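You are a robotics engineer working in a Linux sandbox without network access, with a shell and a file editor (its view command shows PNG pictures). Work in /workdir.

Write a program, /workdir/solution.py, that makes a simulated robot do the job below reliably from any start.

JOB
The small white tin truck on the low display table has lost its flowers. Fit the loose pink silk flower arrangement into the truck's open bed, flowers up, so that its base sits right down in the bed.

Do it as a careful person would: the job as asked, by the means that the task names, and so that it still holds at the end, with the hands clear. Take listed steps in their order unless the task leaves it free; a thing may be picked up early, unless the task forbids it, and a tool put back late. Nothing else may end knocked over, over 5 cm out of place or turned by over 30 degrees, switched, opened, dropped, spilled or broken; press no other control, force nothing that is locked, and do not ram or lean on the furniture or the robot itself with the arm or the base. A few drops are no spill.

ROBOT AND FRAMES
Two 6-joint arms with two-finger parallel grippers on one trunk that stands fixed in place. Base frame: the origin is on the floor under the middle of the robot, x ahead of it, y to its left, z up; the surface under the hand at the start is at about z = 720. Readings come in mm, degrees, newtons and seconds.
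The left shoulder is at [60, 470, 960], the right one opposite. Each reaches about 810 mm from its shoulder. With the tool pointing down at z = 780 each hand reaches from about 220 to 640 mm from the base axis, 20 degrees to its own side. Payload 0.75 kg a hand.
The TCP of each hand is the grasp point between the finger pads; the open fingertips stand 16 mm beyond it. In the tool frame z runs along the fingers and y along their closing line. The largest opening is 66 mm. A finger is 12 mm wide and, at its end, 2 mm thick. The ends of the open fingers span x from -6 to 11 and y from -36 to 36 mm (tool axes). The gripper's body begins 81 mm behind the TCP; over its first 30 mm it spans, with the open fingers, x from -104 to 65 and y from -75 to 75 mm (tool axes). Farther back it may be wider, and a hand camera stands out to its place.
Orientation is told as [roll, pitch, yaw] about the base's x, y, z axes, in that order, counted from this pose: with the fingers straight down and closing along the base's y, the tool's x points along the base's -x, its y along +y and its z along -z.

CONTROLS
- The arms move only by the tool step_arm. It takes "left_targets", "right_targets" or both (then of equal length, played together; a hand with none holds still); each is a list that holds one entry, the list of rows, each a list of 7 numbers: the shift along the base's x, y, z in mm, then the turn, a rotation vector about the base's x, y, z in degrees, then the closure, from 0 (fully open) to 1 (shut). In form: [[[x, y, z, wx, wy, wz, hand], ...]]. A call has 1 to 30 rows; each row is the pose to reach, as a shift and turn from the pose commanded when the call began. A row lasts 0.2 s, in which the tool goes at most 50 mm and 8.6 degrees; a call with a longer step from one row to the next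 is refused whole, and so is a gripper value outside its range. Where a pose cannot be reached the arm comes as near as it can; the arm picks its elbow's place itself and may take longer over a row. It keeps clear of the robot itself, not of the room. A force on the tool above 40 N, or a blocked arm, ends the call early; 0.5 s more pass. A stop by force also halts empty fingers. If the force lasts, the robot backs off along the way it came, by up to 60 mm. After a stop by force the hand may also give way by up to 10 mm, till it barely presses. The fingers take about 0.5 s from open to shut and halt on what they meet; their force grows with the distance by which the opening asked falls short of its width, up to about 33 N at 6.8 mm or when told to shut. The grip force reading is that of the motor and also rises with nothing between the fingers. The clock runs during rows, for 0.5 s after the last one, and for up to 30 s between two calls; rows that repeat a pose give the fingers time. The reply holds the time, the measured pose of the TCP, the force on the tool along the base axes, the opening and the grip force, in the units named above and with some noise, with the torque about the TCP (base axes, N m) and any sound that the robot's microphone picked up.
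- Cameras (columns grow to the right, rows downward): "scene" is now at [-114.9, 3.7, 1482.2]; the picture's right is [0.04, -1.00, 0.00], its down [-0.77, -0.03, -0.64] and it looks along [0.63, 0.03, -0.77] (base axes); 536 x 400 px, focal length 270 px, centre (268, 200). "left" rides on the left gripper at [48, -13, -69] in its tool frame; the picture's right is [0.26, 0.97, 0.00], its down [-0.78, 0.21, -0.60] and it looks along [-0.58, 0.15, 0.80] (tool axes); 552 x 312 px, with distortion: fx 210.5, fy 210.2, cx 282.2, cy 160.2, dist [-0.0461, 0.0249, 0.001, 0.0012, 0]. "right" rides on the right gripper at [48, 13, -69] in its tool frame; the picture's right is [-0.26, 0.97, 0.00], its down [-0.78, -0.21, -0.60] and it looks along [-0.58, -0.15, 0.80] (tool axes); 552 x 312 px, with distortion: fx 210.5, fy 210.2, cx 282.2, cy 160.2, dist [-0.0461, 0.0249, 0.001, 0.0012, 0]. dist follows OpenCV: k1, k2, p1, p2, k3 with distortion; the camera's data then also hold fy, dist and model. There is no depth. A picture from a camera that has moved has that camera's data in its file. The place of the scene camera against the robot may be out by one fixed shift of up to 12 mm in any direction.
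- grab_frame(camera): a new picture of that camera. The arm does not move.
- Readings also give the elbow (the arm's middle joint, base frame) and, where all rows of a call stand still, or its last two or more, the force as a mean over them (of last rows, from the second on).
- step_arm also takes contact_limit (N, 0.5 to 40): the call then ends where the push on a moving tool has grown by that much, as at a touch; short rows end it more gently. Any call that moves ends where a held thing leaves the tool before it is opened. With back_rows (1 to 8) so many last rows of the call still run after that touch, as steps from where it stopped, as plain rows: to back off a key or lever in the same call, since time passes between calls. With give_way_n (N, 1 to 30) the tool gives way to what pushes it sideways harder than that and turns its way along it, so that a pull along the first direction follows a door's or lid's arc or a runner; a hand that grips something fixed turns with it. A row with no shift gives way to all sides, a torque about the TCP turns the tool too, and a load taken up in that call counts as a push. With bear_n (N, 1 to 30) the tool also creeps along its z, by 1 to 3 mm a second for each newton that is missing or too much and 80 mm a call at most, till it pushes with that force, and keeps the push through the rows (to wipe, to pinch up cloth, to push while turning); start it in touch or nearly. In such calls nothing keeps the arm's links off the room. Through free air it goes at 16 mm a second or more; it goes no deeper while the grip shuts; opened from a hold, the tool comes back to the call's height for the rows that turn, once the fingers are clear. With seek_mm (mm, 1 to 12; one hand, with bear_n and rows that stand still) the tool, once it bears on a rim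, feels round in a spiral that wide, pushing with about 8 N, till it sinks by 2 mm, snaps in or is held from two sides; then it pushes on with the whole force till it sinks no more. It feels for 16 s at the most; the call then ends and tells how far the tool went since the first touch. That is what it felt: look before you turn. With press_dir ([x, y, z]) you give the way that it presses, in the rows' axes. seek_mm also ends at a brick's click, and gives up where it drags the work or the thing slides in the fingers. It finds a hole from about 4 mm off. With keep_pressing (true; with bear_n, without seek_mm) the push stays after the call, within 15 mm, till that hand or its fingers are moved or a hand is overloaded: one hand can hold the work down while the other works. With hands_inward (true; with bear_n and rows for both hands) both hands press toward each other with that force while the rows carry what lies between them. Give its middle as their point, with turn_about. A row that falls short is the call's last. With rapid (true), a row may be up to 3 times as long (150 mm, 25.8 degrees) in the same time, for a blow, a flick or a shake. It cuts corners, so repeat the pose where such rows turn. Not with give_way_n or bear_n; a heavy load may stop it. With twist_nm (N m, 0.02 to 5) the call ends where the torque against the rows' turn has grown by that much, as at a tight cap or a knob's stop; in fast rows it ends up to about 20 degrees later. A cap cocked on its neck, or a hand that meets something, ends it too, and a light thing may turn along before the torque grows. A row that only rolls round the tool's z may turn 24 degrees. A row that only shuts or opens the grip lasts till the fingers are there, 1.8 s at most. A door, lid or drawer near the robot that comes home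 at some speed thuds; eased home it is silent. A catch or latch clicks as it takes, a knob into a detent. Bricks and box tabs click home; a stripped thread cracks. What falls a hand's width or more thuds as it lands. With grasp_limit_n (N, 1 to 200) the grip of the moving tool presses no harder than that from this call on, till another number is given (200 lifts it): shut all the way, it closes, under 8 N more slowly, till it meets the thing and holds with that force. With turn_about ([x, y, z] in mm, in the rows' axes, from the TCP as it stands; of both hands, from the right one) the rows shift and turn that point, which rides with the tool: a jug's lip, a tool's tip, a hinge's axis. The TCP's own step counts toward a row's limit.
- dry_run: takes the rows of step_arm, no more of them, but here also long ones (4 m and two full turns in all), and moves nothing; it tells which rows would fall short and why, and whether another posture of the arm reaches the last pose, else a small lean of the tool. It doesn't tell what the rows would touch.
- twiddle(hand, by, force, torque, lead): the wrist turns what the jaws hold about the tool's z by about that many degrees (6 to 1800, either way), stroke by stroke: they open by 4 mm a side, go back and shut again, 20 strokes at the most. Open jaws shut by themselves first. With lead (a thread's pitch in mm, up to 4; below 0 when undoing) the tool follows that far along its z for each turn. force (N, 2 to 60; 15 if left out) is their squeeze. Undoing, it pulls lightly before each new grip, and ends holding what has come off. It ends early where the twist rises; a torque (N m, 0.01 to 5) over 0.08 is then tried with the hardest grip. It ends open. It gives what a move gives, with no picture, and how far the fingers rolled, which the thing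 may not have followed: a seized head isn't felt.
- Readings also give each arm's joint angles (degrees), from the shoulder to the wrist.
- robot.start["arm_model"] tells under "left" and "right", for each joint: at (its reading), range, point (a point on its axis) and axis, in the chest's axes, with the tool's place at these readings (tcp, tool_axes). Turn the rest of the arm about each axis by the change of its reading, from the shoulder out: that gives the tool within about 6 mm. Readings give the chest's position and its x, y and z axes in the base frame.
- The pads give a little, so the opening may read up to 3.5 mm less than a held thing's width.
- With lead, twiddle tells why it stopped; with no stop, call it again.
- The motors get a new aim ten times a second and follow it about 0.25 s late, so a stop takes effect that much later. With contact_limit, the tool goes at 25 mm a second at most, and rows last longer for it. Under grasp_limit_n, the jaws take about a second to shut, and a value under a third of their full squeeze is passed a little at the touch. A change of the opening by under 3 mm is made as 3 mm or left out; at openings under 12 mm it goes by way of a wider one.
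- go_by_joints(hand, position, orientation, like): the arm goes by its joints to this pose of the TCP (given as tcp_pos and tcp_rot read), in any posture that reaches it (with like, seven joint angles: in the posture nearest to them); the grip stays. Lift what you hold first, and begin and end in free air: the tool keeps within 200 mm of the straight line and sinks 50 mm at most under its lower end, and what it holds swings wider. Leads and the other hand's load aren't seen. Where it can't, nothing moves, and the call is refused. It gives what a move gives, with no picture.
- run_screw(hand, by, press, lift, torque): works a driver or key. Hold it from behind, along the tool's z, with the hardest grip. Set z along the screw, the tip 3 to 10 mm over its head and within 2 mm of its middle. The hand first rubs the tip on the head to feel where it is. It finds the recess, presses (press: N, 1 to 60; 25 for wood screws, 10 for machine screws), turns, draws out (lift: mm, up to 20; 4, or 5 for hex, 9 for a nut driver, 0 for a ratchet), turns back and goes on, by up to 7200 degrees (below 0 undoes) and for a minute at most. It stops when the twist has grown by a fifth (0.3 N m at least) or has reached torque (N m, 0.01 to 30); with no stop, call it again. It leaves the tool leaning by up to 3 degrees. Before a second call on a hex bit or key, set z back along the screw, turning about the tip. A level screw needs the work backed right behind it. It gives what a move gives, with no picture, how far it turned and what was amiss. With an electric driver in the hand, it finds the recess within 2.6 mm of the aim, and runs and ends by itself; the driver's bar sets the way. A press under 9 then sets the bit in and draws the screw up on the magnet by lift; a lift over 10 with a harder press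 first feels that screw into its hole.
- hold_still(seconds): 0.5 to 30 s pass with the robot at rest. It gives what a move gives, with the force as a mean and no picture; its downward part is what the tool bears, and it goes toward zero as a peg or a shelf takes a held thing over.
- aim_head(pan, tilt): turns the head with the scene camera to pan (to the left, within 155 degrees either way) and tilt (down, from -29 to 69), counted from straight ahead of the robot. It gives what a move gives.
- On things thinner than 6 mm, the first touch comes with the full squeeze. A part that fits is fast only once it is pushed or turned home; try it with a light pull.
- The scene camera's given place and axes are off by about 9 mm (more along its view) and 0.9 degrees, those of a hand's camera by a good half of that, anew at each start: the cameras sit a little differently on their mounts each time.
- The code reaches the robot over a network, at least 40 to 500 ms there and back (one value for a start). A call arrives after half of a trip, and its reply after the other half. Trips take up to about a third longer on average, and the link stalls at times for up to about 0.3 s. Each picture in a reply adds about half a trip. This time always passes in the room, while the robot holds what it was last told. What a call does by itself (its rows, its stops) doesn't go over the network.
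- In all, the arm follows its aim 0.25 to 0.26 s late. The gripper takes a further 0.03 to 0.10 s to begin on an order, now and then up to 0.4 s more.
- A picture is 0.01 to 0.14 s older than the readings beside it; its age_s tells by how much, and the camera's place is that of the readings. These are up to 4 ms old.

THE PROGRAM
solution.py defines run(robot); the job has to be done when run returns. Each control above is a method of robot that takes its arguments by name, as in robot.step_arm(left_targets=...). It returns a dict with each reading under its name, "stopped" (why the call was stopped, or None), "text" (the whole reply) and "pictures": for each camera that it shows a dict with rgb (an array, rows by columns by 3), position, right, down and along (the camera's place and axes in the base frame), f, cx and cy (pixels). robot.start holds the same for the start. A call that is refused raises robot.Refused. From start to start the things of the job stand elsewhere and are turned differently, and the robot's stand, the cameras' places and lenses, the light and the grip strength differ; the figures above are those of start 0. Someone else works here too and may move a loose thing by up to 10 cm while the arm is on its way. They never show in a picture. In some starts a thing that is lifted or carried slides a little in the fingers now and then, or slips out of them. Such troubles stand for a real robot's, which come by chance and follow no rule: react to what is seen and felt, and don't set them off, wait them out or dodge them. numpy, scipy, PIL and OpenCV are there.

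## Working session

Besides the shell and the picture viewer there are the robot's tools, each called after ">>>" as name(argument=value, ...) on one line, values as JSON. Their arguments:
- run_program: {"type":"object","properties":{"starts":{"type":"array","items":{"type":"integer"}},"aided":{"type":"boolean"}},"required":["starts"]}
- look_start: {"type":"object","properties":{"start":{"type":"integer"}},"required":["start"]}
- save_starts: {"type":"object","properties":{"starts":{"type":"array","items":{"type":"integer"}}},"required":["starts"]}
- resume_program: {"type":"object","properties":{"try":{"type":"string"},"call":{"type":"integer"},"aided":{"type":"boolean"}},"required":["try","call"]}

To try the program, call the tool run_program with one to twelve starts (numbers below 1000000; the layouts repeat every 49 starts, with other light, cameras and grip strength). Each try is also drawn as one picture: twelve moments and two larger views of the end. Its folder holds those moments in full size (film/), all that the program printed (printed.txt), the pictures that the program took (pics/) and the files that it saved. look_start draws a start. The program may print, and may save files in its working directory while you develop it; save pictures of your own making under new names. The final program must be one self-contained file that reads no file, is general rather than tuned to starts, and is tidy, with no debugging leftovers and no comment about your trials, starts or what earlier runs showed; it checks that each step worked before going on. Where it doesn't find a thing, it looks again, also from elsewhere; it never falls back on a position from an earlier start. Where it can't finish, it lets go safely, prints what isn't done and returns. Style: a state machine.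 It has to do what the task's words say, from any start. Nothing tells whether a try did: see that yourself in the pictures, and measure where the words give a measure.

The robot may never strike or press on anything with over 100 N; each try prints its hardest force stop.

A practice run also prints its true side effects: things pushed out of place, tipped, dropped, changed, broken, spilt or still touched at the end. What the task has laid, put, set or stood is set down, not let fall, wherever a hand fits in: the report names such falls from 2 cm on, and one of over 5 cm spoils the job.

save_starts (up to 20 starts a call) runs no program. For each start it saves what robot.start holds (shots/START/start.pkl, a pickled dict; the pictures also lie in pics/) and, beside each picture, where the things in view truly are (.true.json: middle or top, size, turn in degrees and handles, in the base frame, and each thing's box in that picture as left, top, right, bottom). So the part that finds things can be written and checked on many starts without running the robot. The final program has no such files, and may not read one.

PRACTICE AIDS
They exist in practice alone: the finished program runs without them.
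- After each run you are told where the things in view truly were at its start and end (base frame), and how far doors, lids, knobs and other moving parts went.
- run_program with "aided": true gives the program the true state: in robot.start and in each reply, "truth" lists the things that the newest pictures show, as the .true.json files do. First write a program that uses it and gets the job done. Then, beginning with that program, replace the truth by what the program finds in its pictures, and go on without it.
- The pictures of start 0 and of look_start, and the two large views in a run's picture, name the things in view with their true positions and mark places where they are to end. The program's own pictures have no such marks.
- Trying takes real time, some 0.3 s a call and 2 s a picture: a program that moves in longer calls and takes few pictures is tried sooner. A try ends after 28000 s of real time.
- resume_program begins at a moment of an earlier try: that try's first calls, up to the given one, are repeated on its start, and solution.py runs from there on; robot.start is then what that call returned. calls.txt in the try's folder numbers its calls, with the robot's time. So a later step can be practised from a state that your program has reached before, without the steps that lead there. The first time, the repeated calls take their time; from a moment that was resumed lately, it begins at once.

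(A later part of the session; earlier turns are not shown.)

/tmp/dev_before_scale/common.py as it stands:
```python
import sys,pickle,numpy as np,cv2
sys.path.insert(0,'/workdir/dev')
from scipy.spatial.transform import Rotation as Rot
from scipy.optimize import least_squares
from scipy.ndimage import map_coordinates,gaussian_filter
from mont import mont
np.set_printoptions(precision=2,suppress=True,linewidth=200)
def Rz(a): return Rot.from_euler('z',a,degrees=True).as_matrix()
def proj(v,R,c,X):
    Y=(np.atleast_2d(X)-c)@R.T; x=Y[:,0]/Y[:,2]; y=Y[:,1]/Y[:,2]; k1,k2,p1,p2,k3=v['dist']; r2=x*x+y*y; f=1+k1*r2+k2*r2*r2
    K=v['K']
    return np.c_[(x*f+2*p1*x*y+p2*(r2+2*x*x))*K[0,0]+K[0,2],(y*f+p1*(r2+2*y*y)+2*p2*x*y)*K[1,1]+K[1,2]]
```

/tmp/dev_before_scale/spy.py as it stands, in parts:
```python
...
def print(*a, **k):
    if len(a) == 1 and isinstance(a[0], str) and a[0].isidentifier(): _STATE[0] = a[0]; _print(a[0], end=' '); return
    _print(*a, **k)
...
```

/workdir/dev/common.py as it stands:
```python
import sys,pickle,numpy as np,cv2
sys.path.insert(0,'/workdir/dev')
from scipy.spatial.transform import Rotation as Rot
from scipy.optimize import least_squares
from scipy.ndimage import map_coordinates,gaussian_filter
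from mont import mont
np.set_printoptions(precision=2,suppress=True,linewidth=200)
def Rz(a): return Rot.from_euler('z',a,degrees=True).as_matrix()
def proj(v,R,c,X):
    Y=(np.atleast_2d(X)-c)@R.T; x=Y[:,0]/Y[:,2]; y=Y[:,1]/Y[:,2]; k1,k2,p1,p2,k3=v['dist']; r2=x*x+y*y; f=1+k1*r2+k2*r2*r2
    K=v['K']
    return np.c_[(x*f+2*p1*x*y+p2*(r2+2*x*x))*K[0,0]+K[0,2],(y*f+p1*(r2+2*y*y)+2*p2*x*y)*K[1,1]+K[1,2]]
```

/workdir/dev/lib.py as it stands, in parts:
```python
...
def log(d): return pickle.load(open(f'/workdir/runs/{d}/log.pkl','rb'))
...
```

```bash
cd /workdir/dev; cat truck.py fing.py arms.py plan.py
```

```text
# ---------------------------------------------------------------- the truck
# Its frame: origin on the table under the middle of the bed, x toward the cab.

BED_FLOOR, ARCH_TOP, BED_RIM = 31.0, 74.5, 87.0
REAR_AXLE = -8.7
TRUCK_MIDDLE = np.array([50.0, 0.0, 70.0])
UP, RIGHT, REAR, NONE = (0, 0, 1), (0, -1, 0), (-1, 0, 0), (0, 0, 0)


def wheel(x):
    angles = np.radians(np.arange(60, -241, -25))
    return np.c_[x + 18 * np.cos(angles), np.full(len(angles), -60), 27 + 18 * np.sin(angles)]


def with_left_side(chains):
    mirror = np.array([1, -1, 1])
    return [(kind, face * side, NONE, (corners * side)[::side[1]])
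            for kind, face, corners in chains for side in (np.abs(mirror), mirror)]


TRUCK_MARKS = with_left_side([
    (STEP, UP, [(42, -39.6, 86.7), (-56.7, -39.6, 86.7), (-56.7, 0, 86.7)]),           # rim
    (STEP, RIGHT, wheel(REAR_AXLE)), (STEP, RIGHT, wheel(177.6)),
    (STEP, RIGHT, [(120, -39.5, 97.8), (69, -39.5, 97.8)]),                             # window
    (STEP, RIGHT, [(67.9, -42, 100), (67.9, -42, 135.1), (112, -42, 135.1)]),
    (SEAM, RIGHT, [(57.9, -42, 34), (57.9, -42, 83)]),                                  # door
    (SEAM, RIGHT, [(134, -42, 60), (134, -42, 94)]),
    (SEAM, RIGHT, [(75, -43.4, 84.3), (88, -43.4, 84.3)]),
    (SEAM, RIGHT, [(152, -38.7, 82.4), (198, -38.7, 82.4)]),                            # hood
    (STEP, RIGHT, [(40, -61.7, 24.6), (135, -61.7, 24.6)]),                             # running board
    (SEAM, REAR, [(56.7, 0, 135.5), (56.7, -38, 135.5)]),                               # cab
    (CORNER, REAR, [(56.7, -41.8, 93), (56.7, -41.8, 130)]),
    (STEP, REAR, [(-59.3, 0, 70.1), (-59.3, -15, 70.1), (-59.3, -15, 61.5)]),           # price label
    (SEAM, REAR, [(-59.3, 0, 54.1), (-59.3, -11, 54.1)]),
    (STEP, REAR, [(-59.3, 0, 27), (-59.3, -40, 27)]),                                   # tailgate
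    (CORNER, REAR, [(-59.3, -42.3, 45), (-59.3, -42.3, 83)]),
])
TRUCK_TOP = with_left_side([
    (CORNER, UP, [(-45, -62, 53), (28, -62, 53)]), (CORNER, UP, [(148, -62, 53), (212, -62, 53)]),   # fenders
    (CORNER, UP, [(60, 0, 143), (60, -40, 143), (117, -40, 143), (117, 0, 143)]),                    # roof
])
TRUCK = Edges(TRUCK_MARKS, 4)
TRUCK_ROUGHLY = Edges(TRUCK_MARKS + TRUCK_TOP, 12)


def fit_truck(view, frame, reaches=(4, 3, 2, 1.5)):
    """Refine the truck's pose; also gives how many more of its edge points agree than would by chance."""
    for reach in reaches:
        misfit, count = match_edges(view, TRUCK, frame, reach)
        frame = adjust(frame, TRUCK_MIDDLE, misfit, [10, 10, 10, 3, 3, 3], 0.3 * reach)
    return frame, agreement(misfit(frame)) - 0.35 * count


def best_truck(view, guesses, reach, stride):
    slid = itertools.islice(slide_edges(view, TRUCK_ROUGHLY, guesses, reach, stride), 10)
    fits = [fit_truck(view, frame) for frame in slid]
    if not fits:
        return None, 0.0
    return fit_truck(view, max(fits, key=lambda fit: fit[1])[0], (2, 1.5))


def search_truck(view, table):
    """Look for the truck in the whole picture, wherever an arm could reach it."""
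    height, width = view.grey.shape
    pixels = np.mgrid[20:width:40, 20:height:40].reshape(2, -1).T
    places = view.at_height(pixels, table + TRUCK_MIDDLE[2])
    places = places[(places[:, 0] > 200) & (size(places[:, :2], axis=1) < 750)]
    guesses = (upright(place, yaw) @ pose(-TRUCK_MIDDLE) for place in places for yaw in range(-180, 180, 9))
    return best_truck(view, guesses, 22, 2)


def locate_truck(view, frame):
    """Look for the truck near this pose."""
    middle = carry(frame, TRUCK_MIDDLE)
    sight = middle - view.eye
    guesses = (pose(middle + farther * sight, roll * unit(sight)) @ upright(np.zeros(3), yaw) @ pose(-middle) @ frame
               for farther in (-0.1, -0.05, 0, 0.05, 0.1) for roll in (-5, 0, 5) for yaw in (-10, -5, 0, 5, 10))
    return best_truck(view, guesses, 48, 2)


def track_truck(view, frame):
    """Like locate_truck, but quick where the truck is nearly where it is expected."""
    fit = fit_truck(view, frame, (3, 2, 1.5))
    if fit[1] < 70:
        fit = max(fit, best_truck(view, [frame], 30, 2), key=lambda fit: fit[1])
    return fit if fit[1] >= 70 else max(fit, locate_truck(view, frame), key=lambda fit: fit[1])


# ---------------------------------------------------------------- the fingers in the hand's picture

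# Outline of an open finger's end in the tool frame; the other finger is its mirror image in y.
FINGER = np.array([[13.6, 41.4, -5.0], [10.7, 32.2, 12.2], [0.9, 31.9, 11.7], [-5.2, 33.6, -5.0]])


def outline(corners, count=10):
    """Points along a chain of corners, and the chain's direction at each."""
    along = np.linspace(0.15, 0.85, count)[:, None]
    points = [a + along * (b - a) for a, b in zip(corners[:-1], corners[1:])]
    return np.concatenate(points), np.repeat(unit(np.diff(corners, axis=0)), count, axis=0)


def snap_to_steps(image, pixels, normals, reach):
    """The strongest rise of brightness along each normal: its pixel and its height."""
    steps = np.arange(-reach - 1.5, reach + 1.51, 0.25)
    profile = sample(image, pixels[:, None] + steps[:, None] * normals[:, None])
    rise, steps = profile[:, 6:] - profile[:, :-6], steps[3:-3]
    top = rise.max(1, keepdims=True)
    weight = np.maximum(rise - 0.6 * top, 0) * (np.abs(steps - steps[rise.argmax(1), None]) < 1.6) + 1e-9
    return pixels + normals * ((weight * steps).sum(1) / weight.sum(1))[:, None], top[:, 0]


def calibrate_mount(picture, mount):
    """The camera's pose in the tool frame, from the open fingers' outline, and the share of it that is seen."""
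    view = View(picture, mount)
    sides = outline(FINGER[::-1]), outline(FINGER * [1, -1, 1])
    points, tangents = (np.concatenate(part) for part in zip(*sides))
    shifts = np.array(list(itertools.product(np.arange(-18, 18.1, 1.2), repeat=3)))
    pixels, normals = across(view, points + shifts[:, None], tangents)
    contrast = sample(view.log_grey, pixels + 2 * normals) - sample(view.log_grey, pixels - 2 * normals)
    tool = pose(shifts[np.clip(contrast, -0.3, 0.6).sum(1).argmax()])
    for reach in (3, 2):
        pixels, normals = across(view, carry(tool, points), tangents)
        found, rise = snap_to_steps(view.rgb.mean(2), pixels, normals, reach)
        clear = rise > 10
        misfit = lambda f: ((view.project(carry(f, points)) - found) * normals).sum(1)[clear]
        tool = adjust(tool, np.zeros(3), misfit, [5, 5, 5, 0.1, 0.1, 0.1], 0.5)
    return inverse(tool) @ mount, np.sum(np.abs(misfit(tool)) < 1) / len(points)


# ---------------------------------------------------------------- the arms

HANDS = ("left", "right")
OTHER = dict(zip(HANDS, HANDS[::-1]))
OPEN, AJAR, SHUT = 0.0, 0.55, 1.0
SHOULDER = np.array([60.0, -470.0, 960.0])          # the right one; the left arm is reckoned as its mirror image
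MIRROR = {"left": np.diag([1.0, -1, 1, 1]), "right": np.eye(4)}
UPPER_ARM, FOREARM, WRIST_TO_TCP, ELBOW_CRANK = 305.9, 300.0, 199.7, 11.23
JOINT_LOW, JOINT_HIGH = np.array([-100, -95, 24, -110, 12, -165]), np.array([120, 66, 165, 110, 120, 165])
JOINT_PLAY = np.array([0.22, 1.15, 0.55, 0.15, 0.3, 0.2])      # how far friction lets each joint trail its aim
DOWN = pose(turn=np.diag([-1.0, 1.0, -1.0]))
QUARTER = Rotation.from_euler("y", 90, degrees=True)


def pointing(position, heading, lean):
    """A tool pose whose fingers lean from straight down toward the heading, with the camera behind them."""
    return upright(position, heading) @ pose(turn=(0, -lean, 0)) @ DOWN


def joints_for(hand, tool):
    """The six joint angles that put the tool there; the arm is stretched where that is too far."""
    tool = MIRROR[hand] @ tool @ MIRROR[hand]
    wrist = tool[:3, 3] - WRIST_TO_TCP * tool[:3, 2] - SHOULDER
    span = np.clip(size(wrist), 50, UPPER_ARM + FOREARM - 0.01)
    base = np.degrees(np.arctan2(wrist[1], wrist[0]))
    rise = np.degrees(np.arctan2(wrist[2], size(wrist[:2])))
    at_shoulder = np.degrees(np.arccos((UPPER_ARM ** 2 + span ** 2 - FOREARM ** 2) / (2 * UPPER_ARM * span)))
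    at_elbow = np.degrees(np.arccos((UPPER_ARM ** 2 + FOREARM ** 2 - span ** 2) / (2 * UPPER_ARM * FOREARM)))
    shoulder, elbow = 90 - ELBOW_CRANK - rise - at_shoulder, 180 + ELBOW_CRANK - at_elbow
    forearm = Rotation.from_euler("ZY", [base, shoulder + elbow - 90], degrees=True)
    in_forearm = forearm.inv() * Rotation.from_matrix(tool[:3, :3]) * QUARTER.inv()
    return np.r_[base, shoulder, elbow, in_forearm.as_euler("XYX", degrees=True)]


def tool_at(hand, joints):
    base, shoulder, elbow = joints[:3]
    upper = Rotation.from_euler("ZY", [base, shoulder + ELBOW_CRANK - 90], degrees=True)
    forearm = Rotation.from_euler("ZY", [base, shoulder + elbow - 90], degrees=True)
    axes = (forearm * Rotation.from_euler("XYX", joints[3:], degrees=True) * QUARTER).as_matrix()
    position = SHOULDER + upper.apply([UPPER_ARM, 0, 0]) + forearm.apply([FOREARM, 0, 0]) + WRIST_TO_TCP * axes[:, 2]
    return MIRROR[hand] @ pose(position, axes) @ MIRROR[hand]


def leeway(hand, tool):
    """By how many degrees the tightest joint stays inside its comfortable range; below 0 if out of reach."""
    joints = joints_for(hand, tool)
    return min((joints - JOINT_LOW).min(), (JOINT_HIGH - joints).min())


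def route(hand, stops, speed, turn_rate):
    """Tool poses 0.2 s apart on straight lines through the stops, starting and ending gently."""
    joints = np.array([joints_for(hand, stop) for stop in stops])
    places = np.array([stop[:3, 3] for stop in stops])
    times = np.maximum(size(np.diff(places, axis=0), axis=1) / speed,
                       size(np.diff(joints[:, [0, 3, 4, 5]], axis=0), axis=1) / turn_rate)
    times = np.r_[0, np.cumsum(times + 1e-3)]
    share = np.linspace(0, 1, int(times[-1] / 0.2) + 3)[1:]
    moments = times[-1] * np.minimum(share * (0.6 + share * (2.05 - 1.65 * share)), 1)
    between = interp1d(times, np.c_[places, joints], axis=0)(moments)
    return [pose(row[:3], tool_at(hand, row[3:])[:3, :3]) for row in between]


def row_steps(start, goal):
    """Poses on the way to the goal, no farther apart than a row may step."""
    shift, turn = np.split(step_between(start, goal), 2)
    count = int(max(size(shift) / 48, size(turn) / 8.2)) + 1
    return [pose(start[:3, 3] + share * shift, pose(turn=share * turn)[:3, :3] @ start[:3, :3])
            for share in np.arange(1, count + 1) / count]


class Body:
    """The robot with its latest readings.

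    The hands truly stand some degrees off their readings, so tool poses here include what the pictures have shown
    of that bias. Moves are aimed from the measured pose and lead each joint by its play."""

    def __init__(self, robot):
        self.robot = robot
        self.reading = robot.start
        self.closure = dict.fromkeys(HANDS, OPEN)
        self.lead = {hand: np.zeros(6) for hand in HANDS}
        self.bias = {hand: np.eye(3) for hand in HANDS}
        self.mount, self.mount_trust = {}, {}
        for hand in HANDS:
            picture = robot.start["pictures"][hand]
            self.mount[hand], self.mount_trust[hand] = inverse(self.tool(hand)) @ View(picture).frame, 0.5
            self.check_mount(hand, picture)

    def check_mount(self, hand, picture):
        if self.mount_trust[hand] < 0.9 and self.closure[hand] == OPEN:
            mount, trust = calibrate_mount(picture, self.mount[hand])
            if trust > self.mount_trust[hand]:
                self.mount[hand], self.mount_trust[hand] = mount, trust

    def tool_read(self, hand):
        turn = Rotation.from_euler("xyz", self.reading[hand + "_tcp_rot"], degrees=True)
        return pose(self.reading[hand + "_tcp_pos"], turn.as_matrix()) @ DOWN

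    def tool(self, hand):
        return turned(self.tool_read(hand), self.bias[hand])

    def gap(self, hand):
        return self.reading[hand + "_finger_gap"]

    def reaches(self, hand, *tools, spare=2):
        return all(leeway(hand, turned(tool, self.bias[hand].T)) >= spare for tool in tools)

    def look(self, camera):
        picture = self.robot.grab_frame(camera=camera)["pictures"][camera]
        if camera not in HANDS:
            return View(picture)
        self.check_mount(camera, picture)
        return View(picture, self.tool(camera) @ self.mount[camera])

    def learn_bias(self, hand, seen, yaw=None):
        """Take up the bias shown by a thing that stands level (at that yaw); gives the thing's corrected pose."""
        turn = upright(np.zeros(3), yaw_of(seen) if yaw is None else yaw)[:3, :3] @ seen[:3, :3].T
        self.bias[hand] = turn @ self.bias[hand]
        tcp = self.tool(hand)[:3, 3]
        return pose(tcp, turn) @ shifted(seen, -tcp)

    def send(self, rows, **options):
        targets = {hand + "_targets": [[[*map(float, row), self.closure[hand]] for row in rows[hand]]] for hand in rows}
        self.reading = self.robot.step_arm(**targets, **options)
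        return not self.reading["stopped"]

    def set_fingers(self, hand, closure):
        self.closure[hand] = closure
        self.send({hand: np.zeros((2, 6))})

    def aims_through(self, hand, goals, speed, turn_rate):
        """The poses to aim at row by row, from the present one on, and the joint angles aimed at in the end."""
        aims = [self.tool_read(hand)]
        joints, lead = joints_for(hand, aims[0]), self.lead[hand]
        for tool in route(hand, aims + [turned(goal, self.bias[hand].T) for goal in goals], speed, turn_rate):
            joints, before = joints_for(hand, tool), joints
            lead = np.clip(lead + 8 * (joints - before), -JOINT_PLAY, JOINT_PLAY)
            aims += row_steps(aims[-1], tool_at(hand, joints + lead - self.lead[hand]))
        return aims, joints + lead

    def move(self, paths, speed=160, turn_rate=36, touching=False, **options):
        """Take each of these hands through its list of tool poses; False if something stopped the arms."""
        plans = {hand: self.aims_through(hand, goals, speed, turn_rate) for hand, goals in paths.items()}
        count = max(len(aims) for aims, _ in plans.values())
        for first in range(0, count - 1, 30):
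            parts = {hand: (aims + aims[-1:] * count)[first:min(first + 31, count)] for hand, (aims, _) in plans.items()}
            if not self.send({hand: [step_between(part[0], aim) for aim in part[1:]] for hand, part in parts.items()},
                             **options):
                self.lead.update({hand: np.zeros(6) for hand in paths})
                return False
        for hand, (_, aimed) in plans.items():
            short = aimed - joints_for(hand, self.tool_read(hand))
            self.lead[hand] = short if touching else np.clip(short, -JOINT_PLAY, JOINT_PLAY)
        return True

    def settle(self, hand, goal, **options):
        """Go slowly to this pose, and once more if the hand came to rest beside it."""
        for _ in range(2):
            if not self.move({hand: [goal]}, speed=40, turn_rate=12, **options):
                return False
            if size(step_between(self.tool(hand), goal)) < 1.5:
                break
        return True


# ---------------------------------------------------------------- planning

TABLE = 720.0
PLATFORM_EDGE = 180.0               # the robot's own platform reaches this far over the table
# The arrangement is held by its upright fern, the only part that is both narrow and firm: (heading, lean) of the hand.
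FERN = np.array([-36.8, 1.0, 120.5])
FERN_FORWARD = np.array([0.95, -0.32, 0.0])
PLACING_GRIPS = [(-19, 10), (-19, 15), (-19, 20), (-19, 0), (-19, 26)]
GRIPS = PLACING_GRIPS + [(161, 0), (161, -10), (161, 10), (-19, -10), (161, -20), (161, -27), (-19, 34)]
PUMPKIN_TOP = np.array([0.0, -6.0, 126.0])          # the firm place to press on, nearly over the wheel arches
PLACER, WATCHER = HANDS             # one hand lowers the arrangement into the bed, the other one's camera guides it
FOOTPRINT = np.array([(x, side * y, 0) for side in (1, -1) for x, y in
                      [(-87, 10), (-82, 35), (-70, 60), (-45, 68), (-20, 72), (15, 68), (45, 62), (70, 60), (93, 52)]])
# Poses of the arrangement in the truck's frame.
ARRIVAL = pose([-22, 0, BED_RIM + 33])
HOVER = pose([0.0, -1.5, BED_RIM + 9])
SEATED = pose([0.5, 0, BED_FLOOR])
RESTING = [SEATED, pose([0, 0, 58]), pose([0, -3, 69], (-8, -4, 0)), pose([0, 3, 69], (8, -4, 0))]
BED_MIDDLE = np.array([-10.0, 0.0, BED_RIM + 22])
SKIM = 16.0                         # how high it is carried while it is moved about on the table

Plan = namedtuple("Plan", "hand grip path into_bed")


def grip_pose(heading, lean):
    """The tool's pose in the arrangement's frame: fingertips at the fern's foot, pads across its thickest part."""
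    return pointing(FERN, heading, lean) @ pose([-5, 0, -12])


def pressing_pose(body, flowers):
    """The placer's pose with the tips of its shut fingers on the pumpkin, as upright as its reach allows."""
    tools = [pointing(carry(flowers, PUMPKIN_TOP), yaw_of(flowers) - 19, lean) @ pose([-3, 0, -16])
             for lean in range(10, 41, 5)]
    return next((tool for tool in tools if body.reaches(PLACER, raised(tool, 40), raised(tool, -40))), tools[-1])


def raised(frame, height):
    return shifted(frame, [0, 0, height])


def bearing(hand, place):
    """The heading from that arm's shoulder to the place."""
    x, y = (place - carry(MIRROR[hand], SHOULDER))[:2]
    return np.degrees(np.arctan2(y, x))


def parking(hand):
    place = carry(MIRROR[hand], [300, -350, 1060])
    return pointing(place, bearing(hand, place), 0)


def facing(body, hand, tool, target, distance):
    """The tool moved, without turning, to where its camera has the target ahead of the fingertips."""
    mount = body.mount[hand]
    sight = mount[:3, :3] @ unit(np.array([0, -0.33, 1]))
    return pose(target, tool[:3, :3]) @ pose(-distance * sight - mount[:3, 3])


def vantages(body, hand, target, headings, leans, distances):
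    """Tool poses within reach that show the target."""
    tools = (facing(body, hand, pointing(target, heading, lean), target, distance)
             for distance, lean, heading in itertools.product(distances, leans, headings))
    return (tool for tool in tools if body.reaches(hand, tool, spare=6))


def hands_apart(tool, *others):
    """The least distance between the grippers' bodies' middles."""
    return min(size(carry(tool, [0, 0, -110]) - carry(other, [0, 0, -110])) for other in others)


def clearance(flowers, truck):
    """How far the arrangement's outline stays from the truck and the platform."""
    points = carry(flowers, FOOTPRINT)
    beyond = np.abs(carry(inverse(truck), points)[:, :2] - [88, 0]) - [150, 64]
    return min(size(np.maximum(beyond, 0), axis=1).min(), points[:, 0].min() - PLATFORM_EDGE)


def way_to_bed(flowers, truck):
    """The arrangement's poses on the way up and over the bed, coming from behind the cab."""
    start = inverse(truck) @ flowers
    (x, y, z), yaw, height = start[:3, 3], yaw_of(start), ARRIVAL[2, 3]
    above = upright([x, y, max(z, height - 12)], yaw)
    beside = upright([min(x, -30), np.clip(y, -110, 110), height], yaw / 2)
    return [truck @ stop for stop in (above, beside, ARRIVAL)]


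def plan_placing(body, flowers, truck, spare=2):
    """A plan to take the arrangement straight into the bed, if that is a short way that the placer can go."""
    start = inverse(truck) @ flowers
    if abs(yaw_of(start)) > 50 or start[0, 3] > 60 or size(start[:2, 3]) > 290:
        return None
    path = way_to_bed(flowers, truck)
    stops = [flowers, raised(flowers, 55), *path, truck @ HOVER, truck @ SEATED]
    for margin, grip in itertools.product((max(spare, 9), spare), itertools.starmap(grip_pose, PLACING_GRIPS)):
        if body.reaches(PLACER, *(stop @ grip for stop in stops), spare=margin):
            return Plan(PLACER, grip, path, True)
    return None


def staging_spots(body, flowers, truck):
    """Poses on the table near the truck from which the placer can take the arrangement into the bed; best first."""
    spots = []
    for x, y, yaw in itertools.product(range(-220, 61, 20), range(-220, 221, 20), range(-45, 46, 15)):
        spot = truck @ upright([x, y, 0], yaw)
        spot[2, 3] = flowers[2, 3]
        if clearance(spot, truck) >= 35:
            cost = size([x, y]) + abs(yaw) + 0.2 * size(spot[:3, 3] - flowers[:3, 3]) - min(clearance(spot, truck), 55) * 2
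            spots.append((cost, spot))
    spots.sort(key=lambda entry: entry[0])
    return (spot for spare in (14, 7) for _, spot in spots if plan_placing(body, spot, truck, spare))


def skimming_ways(flowers, spot, truck):
    """Paths just over the table from the arrangement's pose to the spot that keep clear of the truck."""
    turn = wrapped(yaw_of(spot) - yaw_of(flowers))
    least = min(25, clearance(flowers, truck) - 4)
    away = unit((flowers[:3, 3] - carry(truck, TRUCK_MIDDLE)) * [1, 1, 0])
    for detour, angle in itertools.product((0, 30, 60), (turn, turn - 360 * np.sign(turn))):
        shares = np.linspace(0, 1, max(6, int(abs(angle) / 20) + 2))
        path = [upright(flowers[:3, 3] + share * (spot - flowers)[:3, 3] + detour * np.sin(np.pi * share) * away,
                        yaw_of(flowers) + share * angle) for share in shares]
        if abs(angle) < 240 and min(clearance(stop, truck) for stop in path) >= least:
            yield path


def plan_staging(body, flowers, truck, hands):
    """A plan to move the arrangement along the table to a staging spot."""
    picks = [(hand, grip) for hand in hands for grip in itertools.starmap(grip_pose, GRIPS)
             if body.reaches(hand, flowers @ grip, raised(flowers, 55) @ grip)]
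    for spot in itertools.islice(staging_spots(body, flowers, truck), 60 if picks else 0):
        for path, (hand, grip) in itertools.product(skimming_ways(flowers, spot, truck), picks):
            if body.reaches(hand, *(raised(stop, SKIM) @ grip for stop in path[::-1]), raised(spot, 55) @ grip):
                return Plan(hand, grip, path, False)
    return None


def watch_places(body, truck, placer_tools):
    """Poses from which the watcher sees the bed and keeps clear of the placer; best first."""
    for heading in yaw_of(truck) + np.array([55, 64, 47, 72, 40]):
        tools = vantages(body, WATCHER, carry(truck, BED_MIDDLE), [heading], (40, 45, 50), (305, 330, 360, 390))
        yield from itertools.islice((tool for tool in tools if hands_apart(tool, *placer_tools) > 222), 1)


def standby(watch, placer_tools):
    """The watcher's pose swung aside about its shoulder till it is well out of the placer's way."""
    swung = (upright(SHOULDER, -swing) @ shifted(watch, -SHOULDER) for swing in range(0, 61, 5))
    return next((tool for tool in swung if hands_apart(tool, *placer_tools) > 280), parking(WATCHER))
```

```bash
cd /workdir/dev; cat spy.py lib.py mock.py mock_stubs.py summ.py tplan.py tail.sh tr.sh crop.py
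```

```text
import pickle as _pickle, time as _time, functools as _ft
_run = run
_LOG = []; _STATE = ['']; _JOB = []; _OUT = []
_TRACE = None
_MOVES = []
def _say(*a): print(*a, end=' ', file=_TRACE, flush=True)
def _f(x, n=1): return '[' + ' '.join(('%.' + str(n) + 'f') % v for v in x) + ']'
def _six(F): return step_between(np.eye(4), F)
def _tr(truth):
    out = {}
    for t in truth or []:
        if 'flower arr' in t['name']: out['F'] = t
        if t['name'].endswith('truck bed'): out['B'] = t
        if t['name'] == 'small tin truck': out['T'] = t
    return out
class _Robot:
    def __init__(s, r): s.r = r; s.start = r.start; s.Refused = r.Refused; s.last = r.start
    def __getattr__(s, name):
        def call(**kw):
            s.last = getattr(s.r, name)(**kw)
            if s.last.get('stopped'): _say('[STOP: %s]' % s.last['stopped'][:90])
            return s.last
        return call
_look = Body.look
def _spy_look(self, camera):
    v = _look(self, camera); r = self.robot.last; t = _tr(r.get('truth')); j = _JOB[-1]
    snap = dict(hand=j.hand, truck=j.truck, truck_for=dict(j.truck_for), flowers=j.flowers, grip=j.grip, spot=j.spot,
                tools={h: j.body.tool(h) for h in HANDS}, bias=dict(j.body.bias), mount=dict(j.body.mount))
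    _LOG.append(dict(tag=_STATE[0], cam=camera, pic=r['pictures'][camera], frame=v.frame, truth=t, job=snap, time=self.reading.get('time_s'),
                     read={k: x for k, x in self.reading.items() if k not in ('pictures', 'text', 'arm_model', 'truth')}))
    _say('#%d%s' % (len(_LOG) - 1, camera[0]))
    return v
Body.look = _spy_look
def _truth():
    t = _LOG[-1]['truth']
    if 'F' not in t: return ''
    f = t['F']
    if 'B' not in t: return 'true %s y%d t%d' % (_f(f['centre'], 0), f['yaw'], f['tilt'])
    B = t['B']
    return 'true %s y%d t%d B%s' % (_f(carry(inverse(upright([*B['top'][:2], 720], B['yaw'])), f['centre']) - [3, 0, 73], 0), f['yaw'] - B['yaw'], f['tilt'], _f([*B['top'], B['yaw']], 0))
_init = Job.__init__
def _spy_init(self, robot): _init(self, robot); _JOB.append(self)
Job.__init__ = _spy_init
def _wrap_state(name):
    fn = getattr(Job, name)
    @_ft.wraps(fn)
    def w(self):
        _STATE[0] = name; _say('\n%s@%.0f' % (name, self.body.reading.get('time_s', 0)))
        nxt = fn(self)
        if name == 'choose': p = self.plan; _say(p.hand, p.into_bed, round(yaw_of(p.grip @ DOWN)), round(tilt_of(p.grip @ DOWN)))
        if name in ('look', 'approach'): _say(_truth())
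        if name in ('lift', 'carry_over'): _say('gap', self.body.gap(self.hand))
        return nxt
    setattr(Job, name, w)
for _n in [n for n in vars(Job) if not n.startswith('_')][[n for n in vars(Job) if not n.startswith('_')].index('survey'):]: _wrap_state(_n)
def _wrap_score(name, tag):
    fn = globals()[name]
    def w(*a, **k):
        r = fn(*a, **k); _say('%s%.0f' % (tag, r[1]) if tag == 'T' else '%s%.1f' % (tag, r[1])); return r
    globals()[name] = w
for _n, _t in (('track_truck', 'T'), ('locate_hanging', 'H'), ('locate_flowers', 'F')): _wrap_score(_n, _t)
_wb = Job.watch_bed
def _spy_wb(self, *expected):
    try: _wb(self, *expected)
    except Lost:
        _say('UNSEEN', _truth(), 'g%.1f' % self.body.gap(PLACER)); raise
    t = _LOG[-1]['truth']; _LOG[-1]['seen'] = self.seen
    _say(_f(_six(self.seen)), 'RL' + _f(side_heights(self.seen), 0))
    if 'F' in t and 'B' in t:
        B = t['B']; c = carry(inverse(upright([*B['top'][:2], 720], B['yaw'])), t['F']['centre'])
        _say('true', _f(c - self.seen[:3, :3] @ [2.9, -.2, 73], 0), 'B' + _f([*B['top'][:2], B['yaw']], 0))
    _say('g%.1f' % self.body.gap(PLACER), '\n   ')
_ng = Job.nudge
def _spy_ng(self, *stops):
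    _say('>%.0f,%.0f,%.1f' % stops[-1][:3]); _ng(self, *stops)
Job.nudge = _spy_ng
Job.watch_bed = _spy_wb
_sf = Body.set_fingers
def _spy_sf(self, hand, closure):
    if closure == AJAR: _say('g%.1f>' % self.gap(hand))
    _sf(self, hand, closure)
    if closure == SHUT: _say('gap %.1f' % self.gap(hand))
Body.set_fingers = _spy_sf
_mv = Body.move
def _spy_mv(self, paths, **k):
    before = {h: (self.tool_read(h), self.lead[h].copy(), self.reading[h + '_ft_force']) for h in paths}
    ok = _mv(self, paths, **k)
    for h in paths:
        _MOVES.append(dict(state=_STATE[0], hand=h, start=before[h][0], lead0=before[h][1], goals=[turned(g, self.bias[h].T) for g in paths[h]], end=self.tool_read(h), lead1=self.lead[h].copy(), ok=ok,
                           f0=before[h][2], f1=self.reading[h + '_ft_force'], gap=self.gap(h), k=k, time=self.reading['time_s']))
        if _STATE[0] in _FINE and h == PLACER: _say('e' + _f(step_between(paths[h][-1], self.tool(h))[:3], 0), 'fz%.0f' % self.reading[h + '_ft_force'][2])
    return ok
_FINE = ('align', 'enter', 'tip_in', 'wedge', 'lower', 'press')
Body.move = _spy_mv
def run(robot):
    global _TRACE
    _TRACE = open('trace.txt', 'w')
    np.set_printoptions(suppress=True, linewidth=200)
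    try: _run(_Robot(robot))
    finally: _pickle.dump(_LOG, open('log.pkl', 'wb')); _pickle.dump(_MOVES, open('moves.pkl', 'wb')); print(' '.join('%s%d' % (k, v) for k, v in _JOB[-1].visits.items() if v > (2 if k in ('look', 'choose', 'approach', 'grasp', 'inspect') else 0 if k in ('recover', 'finish') else 1)) if _JOB else '')
from reach import *
for f in ('flow','edge','fing','truck','arms','plan','block','job'): exec(open(f'/workdir/dev/{f}.py').read())
import time
def start(s): return pickle.load(open(f'/workdir/shots/{s}/start.pkl','rb'))
def readT(r,h): return pose(r[h+'_tcp_pos'],Rot.from_euler('xyz',r[h+'_tcp_rot'],degrees=True).as_matrix())@DOWN
def draw(v,E,F,s=2,half=(130,85),mid=(70,0,65),flip=True):
    i,px,nm=E.seen(v,F); fo,ok=snap(v,E.kinds[i],px,nm,1.5)
    c=v.project(carry(F,mid)); o=np.round(c-half).astype(int)
    im=cv2.warpAffine(v.rgb,np.array([[s,0,-o[0]*s],[0,s,-o[1]*s]],float),(2*half[0]*s,2*half[1]*s),flags=cv2.INTER_CUBIC).clip(0,255).astype(np.uint8)
    for p,f,k in zip(px,fo,ok):
        cv2.circle(im,tuple(((p-o)*s*16).astype(int).tolist()),16,(0,160,0) if k and size(f-p)<.6 else (255,0,0),-1,16,4)
    return im[::-1,::-1].copy() if flip else im
def log(d): return pickle.load(open(f'/workdir/runs/{d}/log.pkl','rb'))
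def vw(l): return View(l['pic'],l['frame'])
def six(F): return step_between(np.eye(4),F)
def trel(l):
    t=l['truth']
    if 'F' not in t or 'B' not in t: return None
    return np.r_[carry(inverse(upright([*t['B']['top'][:2],720],t['B']['yaw'])),t['F']['centre'])-[2.9,-.2,73],t['F']['yaw']-t['B']['yaw'],t['F']['tilt']]
def frel(R): return np.r_[carry(R,[2.9,-.2,73])-[2.9,-.2,73],yaw_of(R),tilt_of(R)]
def overlay(v,T,F,s=2,half=(110,100),truck=True):
    c=v.project(carry(T,[15,0,105])); o=np.round(c-half).astype(int)
    im=cv2.warpAffine(v.rgb,np.array([[s,0,-o[0]*s],[0,s,-o[1]*s]],float),(2*half[0]*s,2*half[1]*s),flags=cv2.INTER_CUBIC).clip(0,255).astype(np.uint8)
    pt=lambda p:tuple(((p-o)*s*16).astype(int).tolist())
    for E,G in ((TRUCK,T),(BLOCK_OUTLINE,F))[0 if truck else 1:]:
        if G is None: continue
        i,px,nm=E.seen(v,G); fo,ok=snap(v,E.kinds[i],px,nm,1.5)
        for p,f,k in zip(px,fo,ok): cv2.circle(im,pt(p),16,(0,200,0) if k and size(f-p)<.6 else (255,0,0),-1,16,4)
    if F is not None:
        for d in dots_near(v,carry(F,FLOWER_MIDDLE)): cv2.circle(im,pt(d),70,(0,255,255),1,16,4)
        for p in v.project(carry(F,facing_blossoms(v,F))): cv2.circle(im,pt(p),18,(0,0,255),-1,16,4)
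    return im[::-1,::-1].copy()
np.set_printoptions(precision=1)
"""Smoke test of the state machine on a toy world (no pictures)."""
import sys,runpy,random,traceback,pickle; sys.path.insert(0,'/workdir/dev')
import numpy as np
from reach import layout
src=''.join(open(f'/workdir/dev/{f}.py').read() for f in 'geom flow edge block truck fing arms plan job'.split())
G={}; exec(compile(src,'sol','exec'),G); globals().update({k:v for k,v in G.items() if k[0]!='_'})
JOINT_PLAY*=0.01
START=pickle.load(open('/workdir/shots/0/start.pkl','rb'))
class World:
    class Refused(Exception): pass
    def __init__(s,seed,trouble):
        s.rng=np.random.default_rng(seed); s.F,s.T=layout(seed%49); s.start=START; s.p=trouble; s.held=None; s.wedge=False
        s.tool={h:pose(START[h+'_tcp_pos'],Rotation.from_euler('xyz',START[h+'_tcp_rot'],degrees=True).as_matrix())@DOWN for h in HANDS}; s.gap=dict(left=66,right=66); s.n=0
    def chance(s,p): return s.rng.random()<p*s.p
    def drop(s):
        s.held=None; R=inverse(s.T)@s.F
        if size(R[:2,3])<30: s.F=s.T@(pose([0,0,R[2,3]]) if s.wedge else pose([0,-2,68],(-9,-4,0)))
        else: s.F=upright([*s.F[:2,3],720],yaw_of(s.F))
    def reply(s,stopped=None):
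        r=dict(stopped=stopped,pictures=START['pictures'],time_s=s.n)
        for h in HANDS:
            r[h+'_tcp_pos']=s.tool[h][:3,3].copy(); r[h+'_tcp_rot']=Rotation.from_matrix((s.tool[h]@DOWN)[:3,:3]).as_euler('xyz',degrees=True); r[h+'_finger_gap']=s.gap[h]; r[h+'_ft_force']=[0,0,0]
        return r
    def step_arm(s,**k):
        s.n+=1; stop=None
        for h in HANDS:
            if h+'_targets' not in k: continue
            rows=np.array(k[h+'_targets'][0]); assert 1<=len(rows)<=30
            d=np.diff(np.r_[np.zeros((1,7)),rows],axis=0); assert size(d[:,:3],axis=1).max()<=50 and size(d[:,3:6],axis=1).max()<=8.9,d
            r=rows[-1]; T=s.tool[h]; s.tool[h]=pose(T[:3,3]+r[:3],pose(turn=r[3:6])[:3,:3]@T[:3,:3])
            tip=carry(s.tool[h],[0,0,12])
            if r[6]<1:
                if s.held and s.held[0]==h: s.drop()
                s.gap[h]=66*(1-r[6])
            elif s.gap[h]>20:
                s.gap[h]=0
                if size(tip-carry(s.F,FERN))<25 and not s.chance(.2): s.gap[h]=7 if s.chance(.2) else 8.3; s.held=h,inverse(s.tool[h])@s.F
            if s.held and s.held[0]==h:
                s.F=s.tool[h]@s.held[1]
                if s.chance(.04): s.drop(); s.gap[h]=0; stop='left the tool'
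            elif r[6]==1 and s.wedge and size(tip-carry(s.F,PUMPKIN_TOP))<25 and tip[2]<carry(s.F,PUMPKIN_TOP)[2]: s.F=s.T@pose([0,0,max(31,s.F[2,3]-735)])
        return s.reply(stop or ('force' if s.chance(.02) else None))
    def grab_frame(s,camera): return s.reply()
    def aim_head(s,**k): return s.reply()
    def hold_still(s,**k): return s.reply()
    def seen(s,*a):
        R=inverse(s.T)@s.F
        if s.held and size(R[:2,3])<30 and R[2,3]<72:
            if not s.wedge and R[2,3]<70 and not s.chance(.6): s.wedge=True
            if not s.wedge: R=pose([-1,0,72],(-2,0,0))
            elif R[2,3]<55 and s.chance(.5): R[2,3]=55
        if R[2,3]>76: s.wedge=False
        return s.T@R@pose(s.rng.normal(size=3)*.5),(3 if s.chance(.1) else 11)
import mock_stubs
def trial(seed,trouble):
    W=World(seed,trouble); mock_stubs.install(G,W); jobs=[]
    init=Job.__init__
    def keep(self,r): init(self,r); jobs.append(self)
    Job.__init__=keep
    try: G['run'](W)
    except Exception: print('CRASH',seed); traceback.print_exc()
    Job.__init__=init
    return jobs[0].visits
if __name__=='__main__':
    tot=Counter()
    for seed in range(int(sys.argv[1]),int(sys.argv[2])): tot+=trial(seed,float(sys.argv[3]))
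    print(dict(tot))
import numpy as np
def install(G,W):
    G['calibrate_mount']=lambda p,m:(m,1.0)
    for n in('search_truck','locate_truck','track_truck'): G[n]=lambda *a:(W.T.copy(),20 if W.chance(.1) else 100)
    G['search_flowers']=lambda *a:None if W.chance(.1) else G['carry'](W.F,G['FLOWER_MIDDLE'])
    G['locate_hanging']=G['locate_flowers']=G['locate_anyhow']=W.seen
"""One line per start: the states and what the wedge tries did."""
import sys,re,glob,pickle
for d in sorted(glob.glob('/workdir/runs/%s_*'%sys.argv[1]),key=lambda d:int(d.split('start')[1])):
    t=open(d+'/trace.txt').read(); out=[]
    ab=dict(survey='S',sight_truck='T',look='l',choose='',approach='a',grasp='g',stage='st',lift='^',carry_over='',align='A',enter='E',tip_in='t',wedge='W',lower='LOW',inspect='I',press='P',recover='REC',finish='OK')
    for m in re.finditer(r'\n([a-z_]+)@(\d+)(.*?)(?=\n[a-z_]+@|\Z)',t,re.S):
        n,body=m.group(1),m.group(3); x=ab.get(n,n)
        six=re.findall(r'\[(\S+) (\S+) (\S+) (\S+) (\S+) (\S+)\] RL',body); looks=len(re.findall(r'#\d+[lrs]',body))
        if n=='grasp': x+=''.join(re.findall(r'gap (\S+)',body))
        if n in('look','approach','survey','align') and looks>1: x+='%d'%looks
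        if n in('wedge','lower','inspect','press') and six: x+='%d(%.0f/%.0f/%.0f)'%(len(six),float(six[-1][2]),float(six[-1][3]),float(six[-1][4]))
        if 'STOP' in body: x+='!' if 'left the tool' in body else '!F'
        if 'UNSEEN' in body: x+='?'
        if x: out.append(x)
    B=re.findall(r'B\[(\d+) (-?\d+) (?:751 )?(-?\d+)\]',t)
    print(d.split('start')[1],' '.join(out),'B',B[0] and tuple(int(b)-int(a) for a,b in zip(B[0],B[-1])) if B else '')
import sys; sys.path.insert(0,'/workdir/dev')
from lib import *
class R: start=start(0)
b=Body(R); seen=set()
el=lambda h,*T:min(joints_for(h,t)[2] for t in T)
for s in range(49):
    F,T=layout(s); t0=time.time(); S=F
    p=plan_placing(b,F,T,8) or plan_staging(b,F,T,('right','left')); msg=''
    if p and not p.into_bed:
        S=p.path[-1]; r=inverse(T)@S; msg='st %s %d,%d e%d -> %s %d'%(p.hand[0],yaw_of(p.grip@DOWN),tilt_of(p.grip@DOWN),el(p.hand,F@p.grip,S@p.grip),r[:2,3].round(),yaw_of(r)); p=plan_placing(b,S,T,2)
    w=p and list(watch_places(b,T,[T@x@p.grip for x in (ARRIVAL,SEATED)]))
    print(s,T[:2,3].round(),msg,p and 'lean %d e%d,%d'%(round(tilt_of(p.grip@DOWN)),el('left',S@p.grip,raised(S,55)@p.grip),el('left',*[x@p.grip for x in p.path+[T@HOVER,T@SEATED]])),w and len(w),'%.0fs'%(time.time()-t0))
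#!/bin/sh
# usage: tail.sh fromregex run...
re=$1; shift
for d in "$@"; do echo "== $d"; sed -n "/$re/,\$p" /workdir/runs/$d/trace.txt | grep -v '^ *$' | sed -E 's/ 751 / /' | cut -c1-190; done
#!/bin/sh
# usage: tr.sh regex run...
re=$1; shift
for d in "$@"; do echo "== $d"; grep -E "$re" /workdir/runs/$d/trace.txt | grep -v '^ *$' | sed -E 's/ 751 / /; s/#[0-9]+r //; s/ c\[[^]]*\]//' | cut -c1-190; done
import sys; sys.path.insert(0,'/workdir/dev')
from mont import *
ims=[];tags=[]
for a in sys.argv[2:]:
    d,idx=a.split(':'); L=pickle.load(open(f'/workdir/runs/{d}/log.pkl','rb'))
    for i in eval('['+idx+']'):
        im=L[i]['pic']['rgb'][::-1,::-1][80:312,150:410]; ims.append(cv2.resize(im,None,fx=1.5,fy=1.5,interpolation=cv2.INTER_CUBIC)); tags.append(f"{d[4:]} {i}")
mont(ims,int(sys.argv[1]),'/tmp/a.png',tags)
```

```bash
cd /workdir/runs; ls 037_start4 037_start4/film; head -c 3000 037_start4/trace.txt; cat ../dev/reach.py; ls ../dev/mont.py; cat ../dev/mont.py
```

```text
037_start4:
calls.txt
film
film.png
log.pkl
moves.pkl
pics
printed.txt
solution.py
trace.txt

037_start4/film:
00_0s.png
01_13s.png
02_37s.png
03_57s.png
04_75s.png
05_95s.png
06_107s.png
07_127s.png
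08_148s.png
09_165s.png
10_189s.png
11_202s.png

survey@0 #0s 
sight_truck@6 #1l #2r 
look@16 #3r F9.5 true [-58 -263 0] y-19 t0 B[467 50 751 0] 
choose@19 right False -19 10 
approach@19 #4r H12.8 true [-58 -263 0] y-19 t0 B[467 50 751 0] 
grasp@24 gap 8.6 
stage@30 g8.3> 
look@37 #5r F15.5 true [-130 -196 0] y-18 t0 B[467 50 751 0] 
choose@41 right False -19 10 
approach@41 #6r H1.0 F0.0 true [-158 -126 0] y-19 t0 B[467 50 751 0] 
look@46 #7r F12.5 true [-158 -126 0] y-19 t0 B[467 50 751 0] 
choose@51 left True -19 10 
look@54 #8l F14.2 true [-158 -126 0] y-19 t0 B[467 50 751 0] 
choose@57 left True -19 10 
approach@61 #9l H10.2 true [-158 -126 0] y-19 t0 B[467 50 751 0] 
grasp@63 gap 8.3 
lift@69 gap 8.3 
carry_over@70 [STOP: stopped in row 11 (left hand): the held thing left the tool; the commanded pose is now the] 
recover@74 g0.0> 
look@78 #10l F0.0 #11l F0.0 #12l F0.0 true [-207 -117 -9] y-39 t72 B[468 50 751 0] 
survey@85 #13s 
look@89 #14r F3.7 #15r F3.8 #16r F3.7 true [-207 -117 -9] y-39 t72 B[468 50 751 0] 
survey@98 #17s 
look@102 #18r F4.0 #19r F4.0 #20r F4.0 true [-207 -117 -9] y-39 t72 B[468 50 751 0] 
survey@111 #21s 
look@114 #22r F4.0 #23r F4.5 #24r F3.9 true [-207 -117 -9] y-39 t72 B[468 50 751 0] 
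survey@124 #25s 
look@127 #26r F3.7 #27r F3.9 #28r F3.9 true [-207 -117 -9] y-39 t72 B[468 50 751 0] 
survey@136 #29s 
look@139 #30r F3.8 #31r F4.5 #32r F3.9 true [-207 -117 -9] y-39 t72 B[468 50 751 0] 
survey@148 #33s 
look@152 #34r F4.0 #35r F4.3 #36r F4.5 true [-207 -117 -9] y-39 t72 B[468 50 751 0] 
survey@161 #37s 
look@164 #38r F3.8 #39r F4.3 #40r F4.0 true [-207 -117 -9] y-39 t72 B[468 50 751 0] 
survey@173 #41s 
look@177 #42r F3.7 #43r F4.0 #44r F3.9 true [-207 -117 -9] y-39 t72 B[468 50 751 0] 
survey@186 #45s 
look@189 #46r F3.9 #47r F4.7 #48r F4.0 true [-207 -117 -9] y-39 t72 B[468 50 751 0] 
survey@198 #49s from common import *
from geom import *
import json
DOWN = np.diag([-1.0, 1.0, -1.0])
def tool_pose(p,az,lean,roll=0):
    return pose(p,(0,0,az))@pose(turn=(0,-lean,0))@pose(turn=DOWN)@pose(turn=(0,0,roll))
def ik(h,T):
    m=np.diag([1,-1. if h=='left' else 1,1]); R=m@T[:3,:3]@m; w=m@T[:3,3]-199.7*R[:,2]-[60,-470,960]
    L1,L2=305.9,300; d=size(w)
    if d>L1+L2-.1: return None,d
    q1=np.degrees(np.arctan2(w[1],w[0])); g=np.degrees(np.arccos((L1*L1+L2*L2-d*d)/2/L1/L2)); e=np.degrees(np.arcsin(w[2]/d)+np.arccos((L1*L1+d*d-L2*L2)/2/L1/d))
    q2=78.77-e; q4=191.23-g
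    M=Rot.from_euler('ZY',[q1,q2+q4-90],degrees=True).as_matrix().T@R@Rot.from_euler('y',-90,degrees=True).as_matrix()
    return np.r_[q1,q2,q4,Rot.from_matrix(M).as_euler('XYX',degrees=True)],d
def layout(s):
    T={}
    for c in ['left','right','scene']:
        for t in json.load(open(f'/workdir/shots/{s}/pics/000_{c}.true.json'))['things']: T[t['name']]=t
    f=T['small silk flower arrangement'];b=T['third top-shelf truck bed']
    return upright([*f['centre'][:2],720],f['yaw'])@pose([-3.5,0,0]),upright([*b['top'][:2],720],b['yaw'])
if __name__=='__main__':
  for s in range(49):
    F,B=layout(s); best=[]
    for h in ['right','left']:
      for lean in range(0,61,5):
        for az in range(-180,180,10):
            G=tool_pose([18,-10,141],az,lean); ok=True; mg=1e9;Q=[]
            for T in (B@pose([0,0,105])@G,F@G,F@pose([0,0,105])@G):
                q,d=ik(h,T)
                if d>588 or q[2]>165 or not 15<q[4]<118 or abs(q[5])>163 or abs(q[3])>163 or q[1]>65: ok=False;break
                Q.append(q)
            if ok: best.append((lean,h,az,Q))
    if best:
        l=min(b[0] for b in best); print(s,round(yaw_of(F)),B[:2,3],'lean',l,[(b[1][0],b[2]) for b in best if b[0]==l],'pick q',[b for b in best if b[0]==l][0][3][1].round(0))
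    else: print(s,round(yaw_of(F)),B[:2,3],'none')
../dev/mont.py
import sys,pickle,numpy as np,cv2
def mont(ims,cols,out,tags=None):
    h=max(i.shape[0] for i in ims);w=max(i.shape[1] for i in ims)
    rows=(len(ims)+cols-1)//cols
    W=np.zeros((rows*h,cols*w,3),np.uint8)
    for k,i in enumerate(ims):
        i=np.ascontiguousarray(i)
        if i.ndim==2: i=np.dstack([i]*3)
        if tags: cv2.putText(i,str(tags[k]),(4,16),0,0.55,(0,255,255),2)
        W[k//cols*h:k//cols*h+i.shape[0],k%cols*w:k%cols*w+i.shape[1]]=i
    cv2.imwrite(out,W[:,:,::-1])
if __name__=='__main__':
    L=pickle.load(open(sys.argv[1]+'/log.pkl','rb'))
    idx=[i for i,l in enumerate(L) if l['cam']!='scene']
    if len(sys.argv)>2: idx=eval(sys.argv[2])
    mont([L[i]['pic']['rgb'][::-1,::-1].copy() for i in idx],int(sys.argv[3]) if len(sys.argv)>3 else 4,'/tmp/a.png',[f"{i} {L[i]['tag']}" for i in idx])
```

```bash
cd /workdir/dev; python3 mont.py ../runs/037_start4 '[9,10,11,12,14,15]' 2; python3 - <<'E'
import sys; sys.path.insert(0,'/workdir/dev')
from lib import *
L=log('037_start4')
print(L[14]['truth']['F'])
print(L[9]['truth']['F'])
E
grep -n "step_arm" ../runs/037_start4/calls.txt | sed -n 20,30p | cut -c1-250
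```

```text
{'name': 'small silk flower arrangement', 'centre': [264.0, -67.0, 784.0], 'size': [183.0, 140.0, 146.0], 'yaw': -39.0, 'tilt': 72, 'foot_top_z': [685.0, 882.0]}
{'name': 'small silk flower arrangement', 'centre': [312.0, -76.0, 793.0], 'size': [183.0, 140.0, 146.0], 'yaw': -19.0, 'tilt': 0, 'foot_top_z': [720.0, 866.0]}
28:28 57.3 s step_arm
30:30 61.0 s step_arm
31:31 62.9 s step_arm
33:33 64.8 s step_arm
34:34 66.5 s step_arm
35:35 67.5 s step_arm
36:36 68.8 s step_arm
37:37 70.0 s step_arm
38:38 73.5 s step_arm
39:39 74.7 s step_arm
40:40 76.3 s step_arm
```

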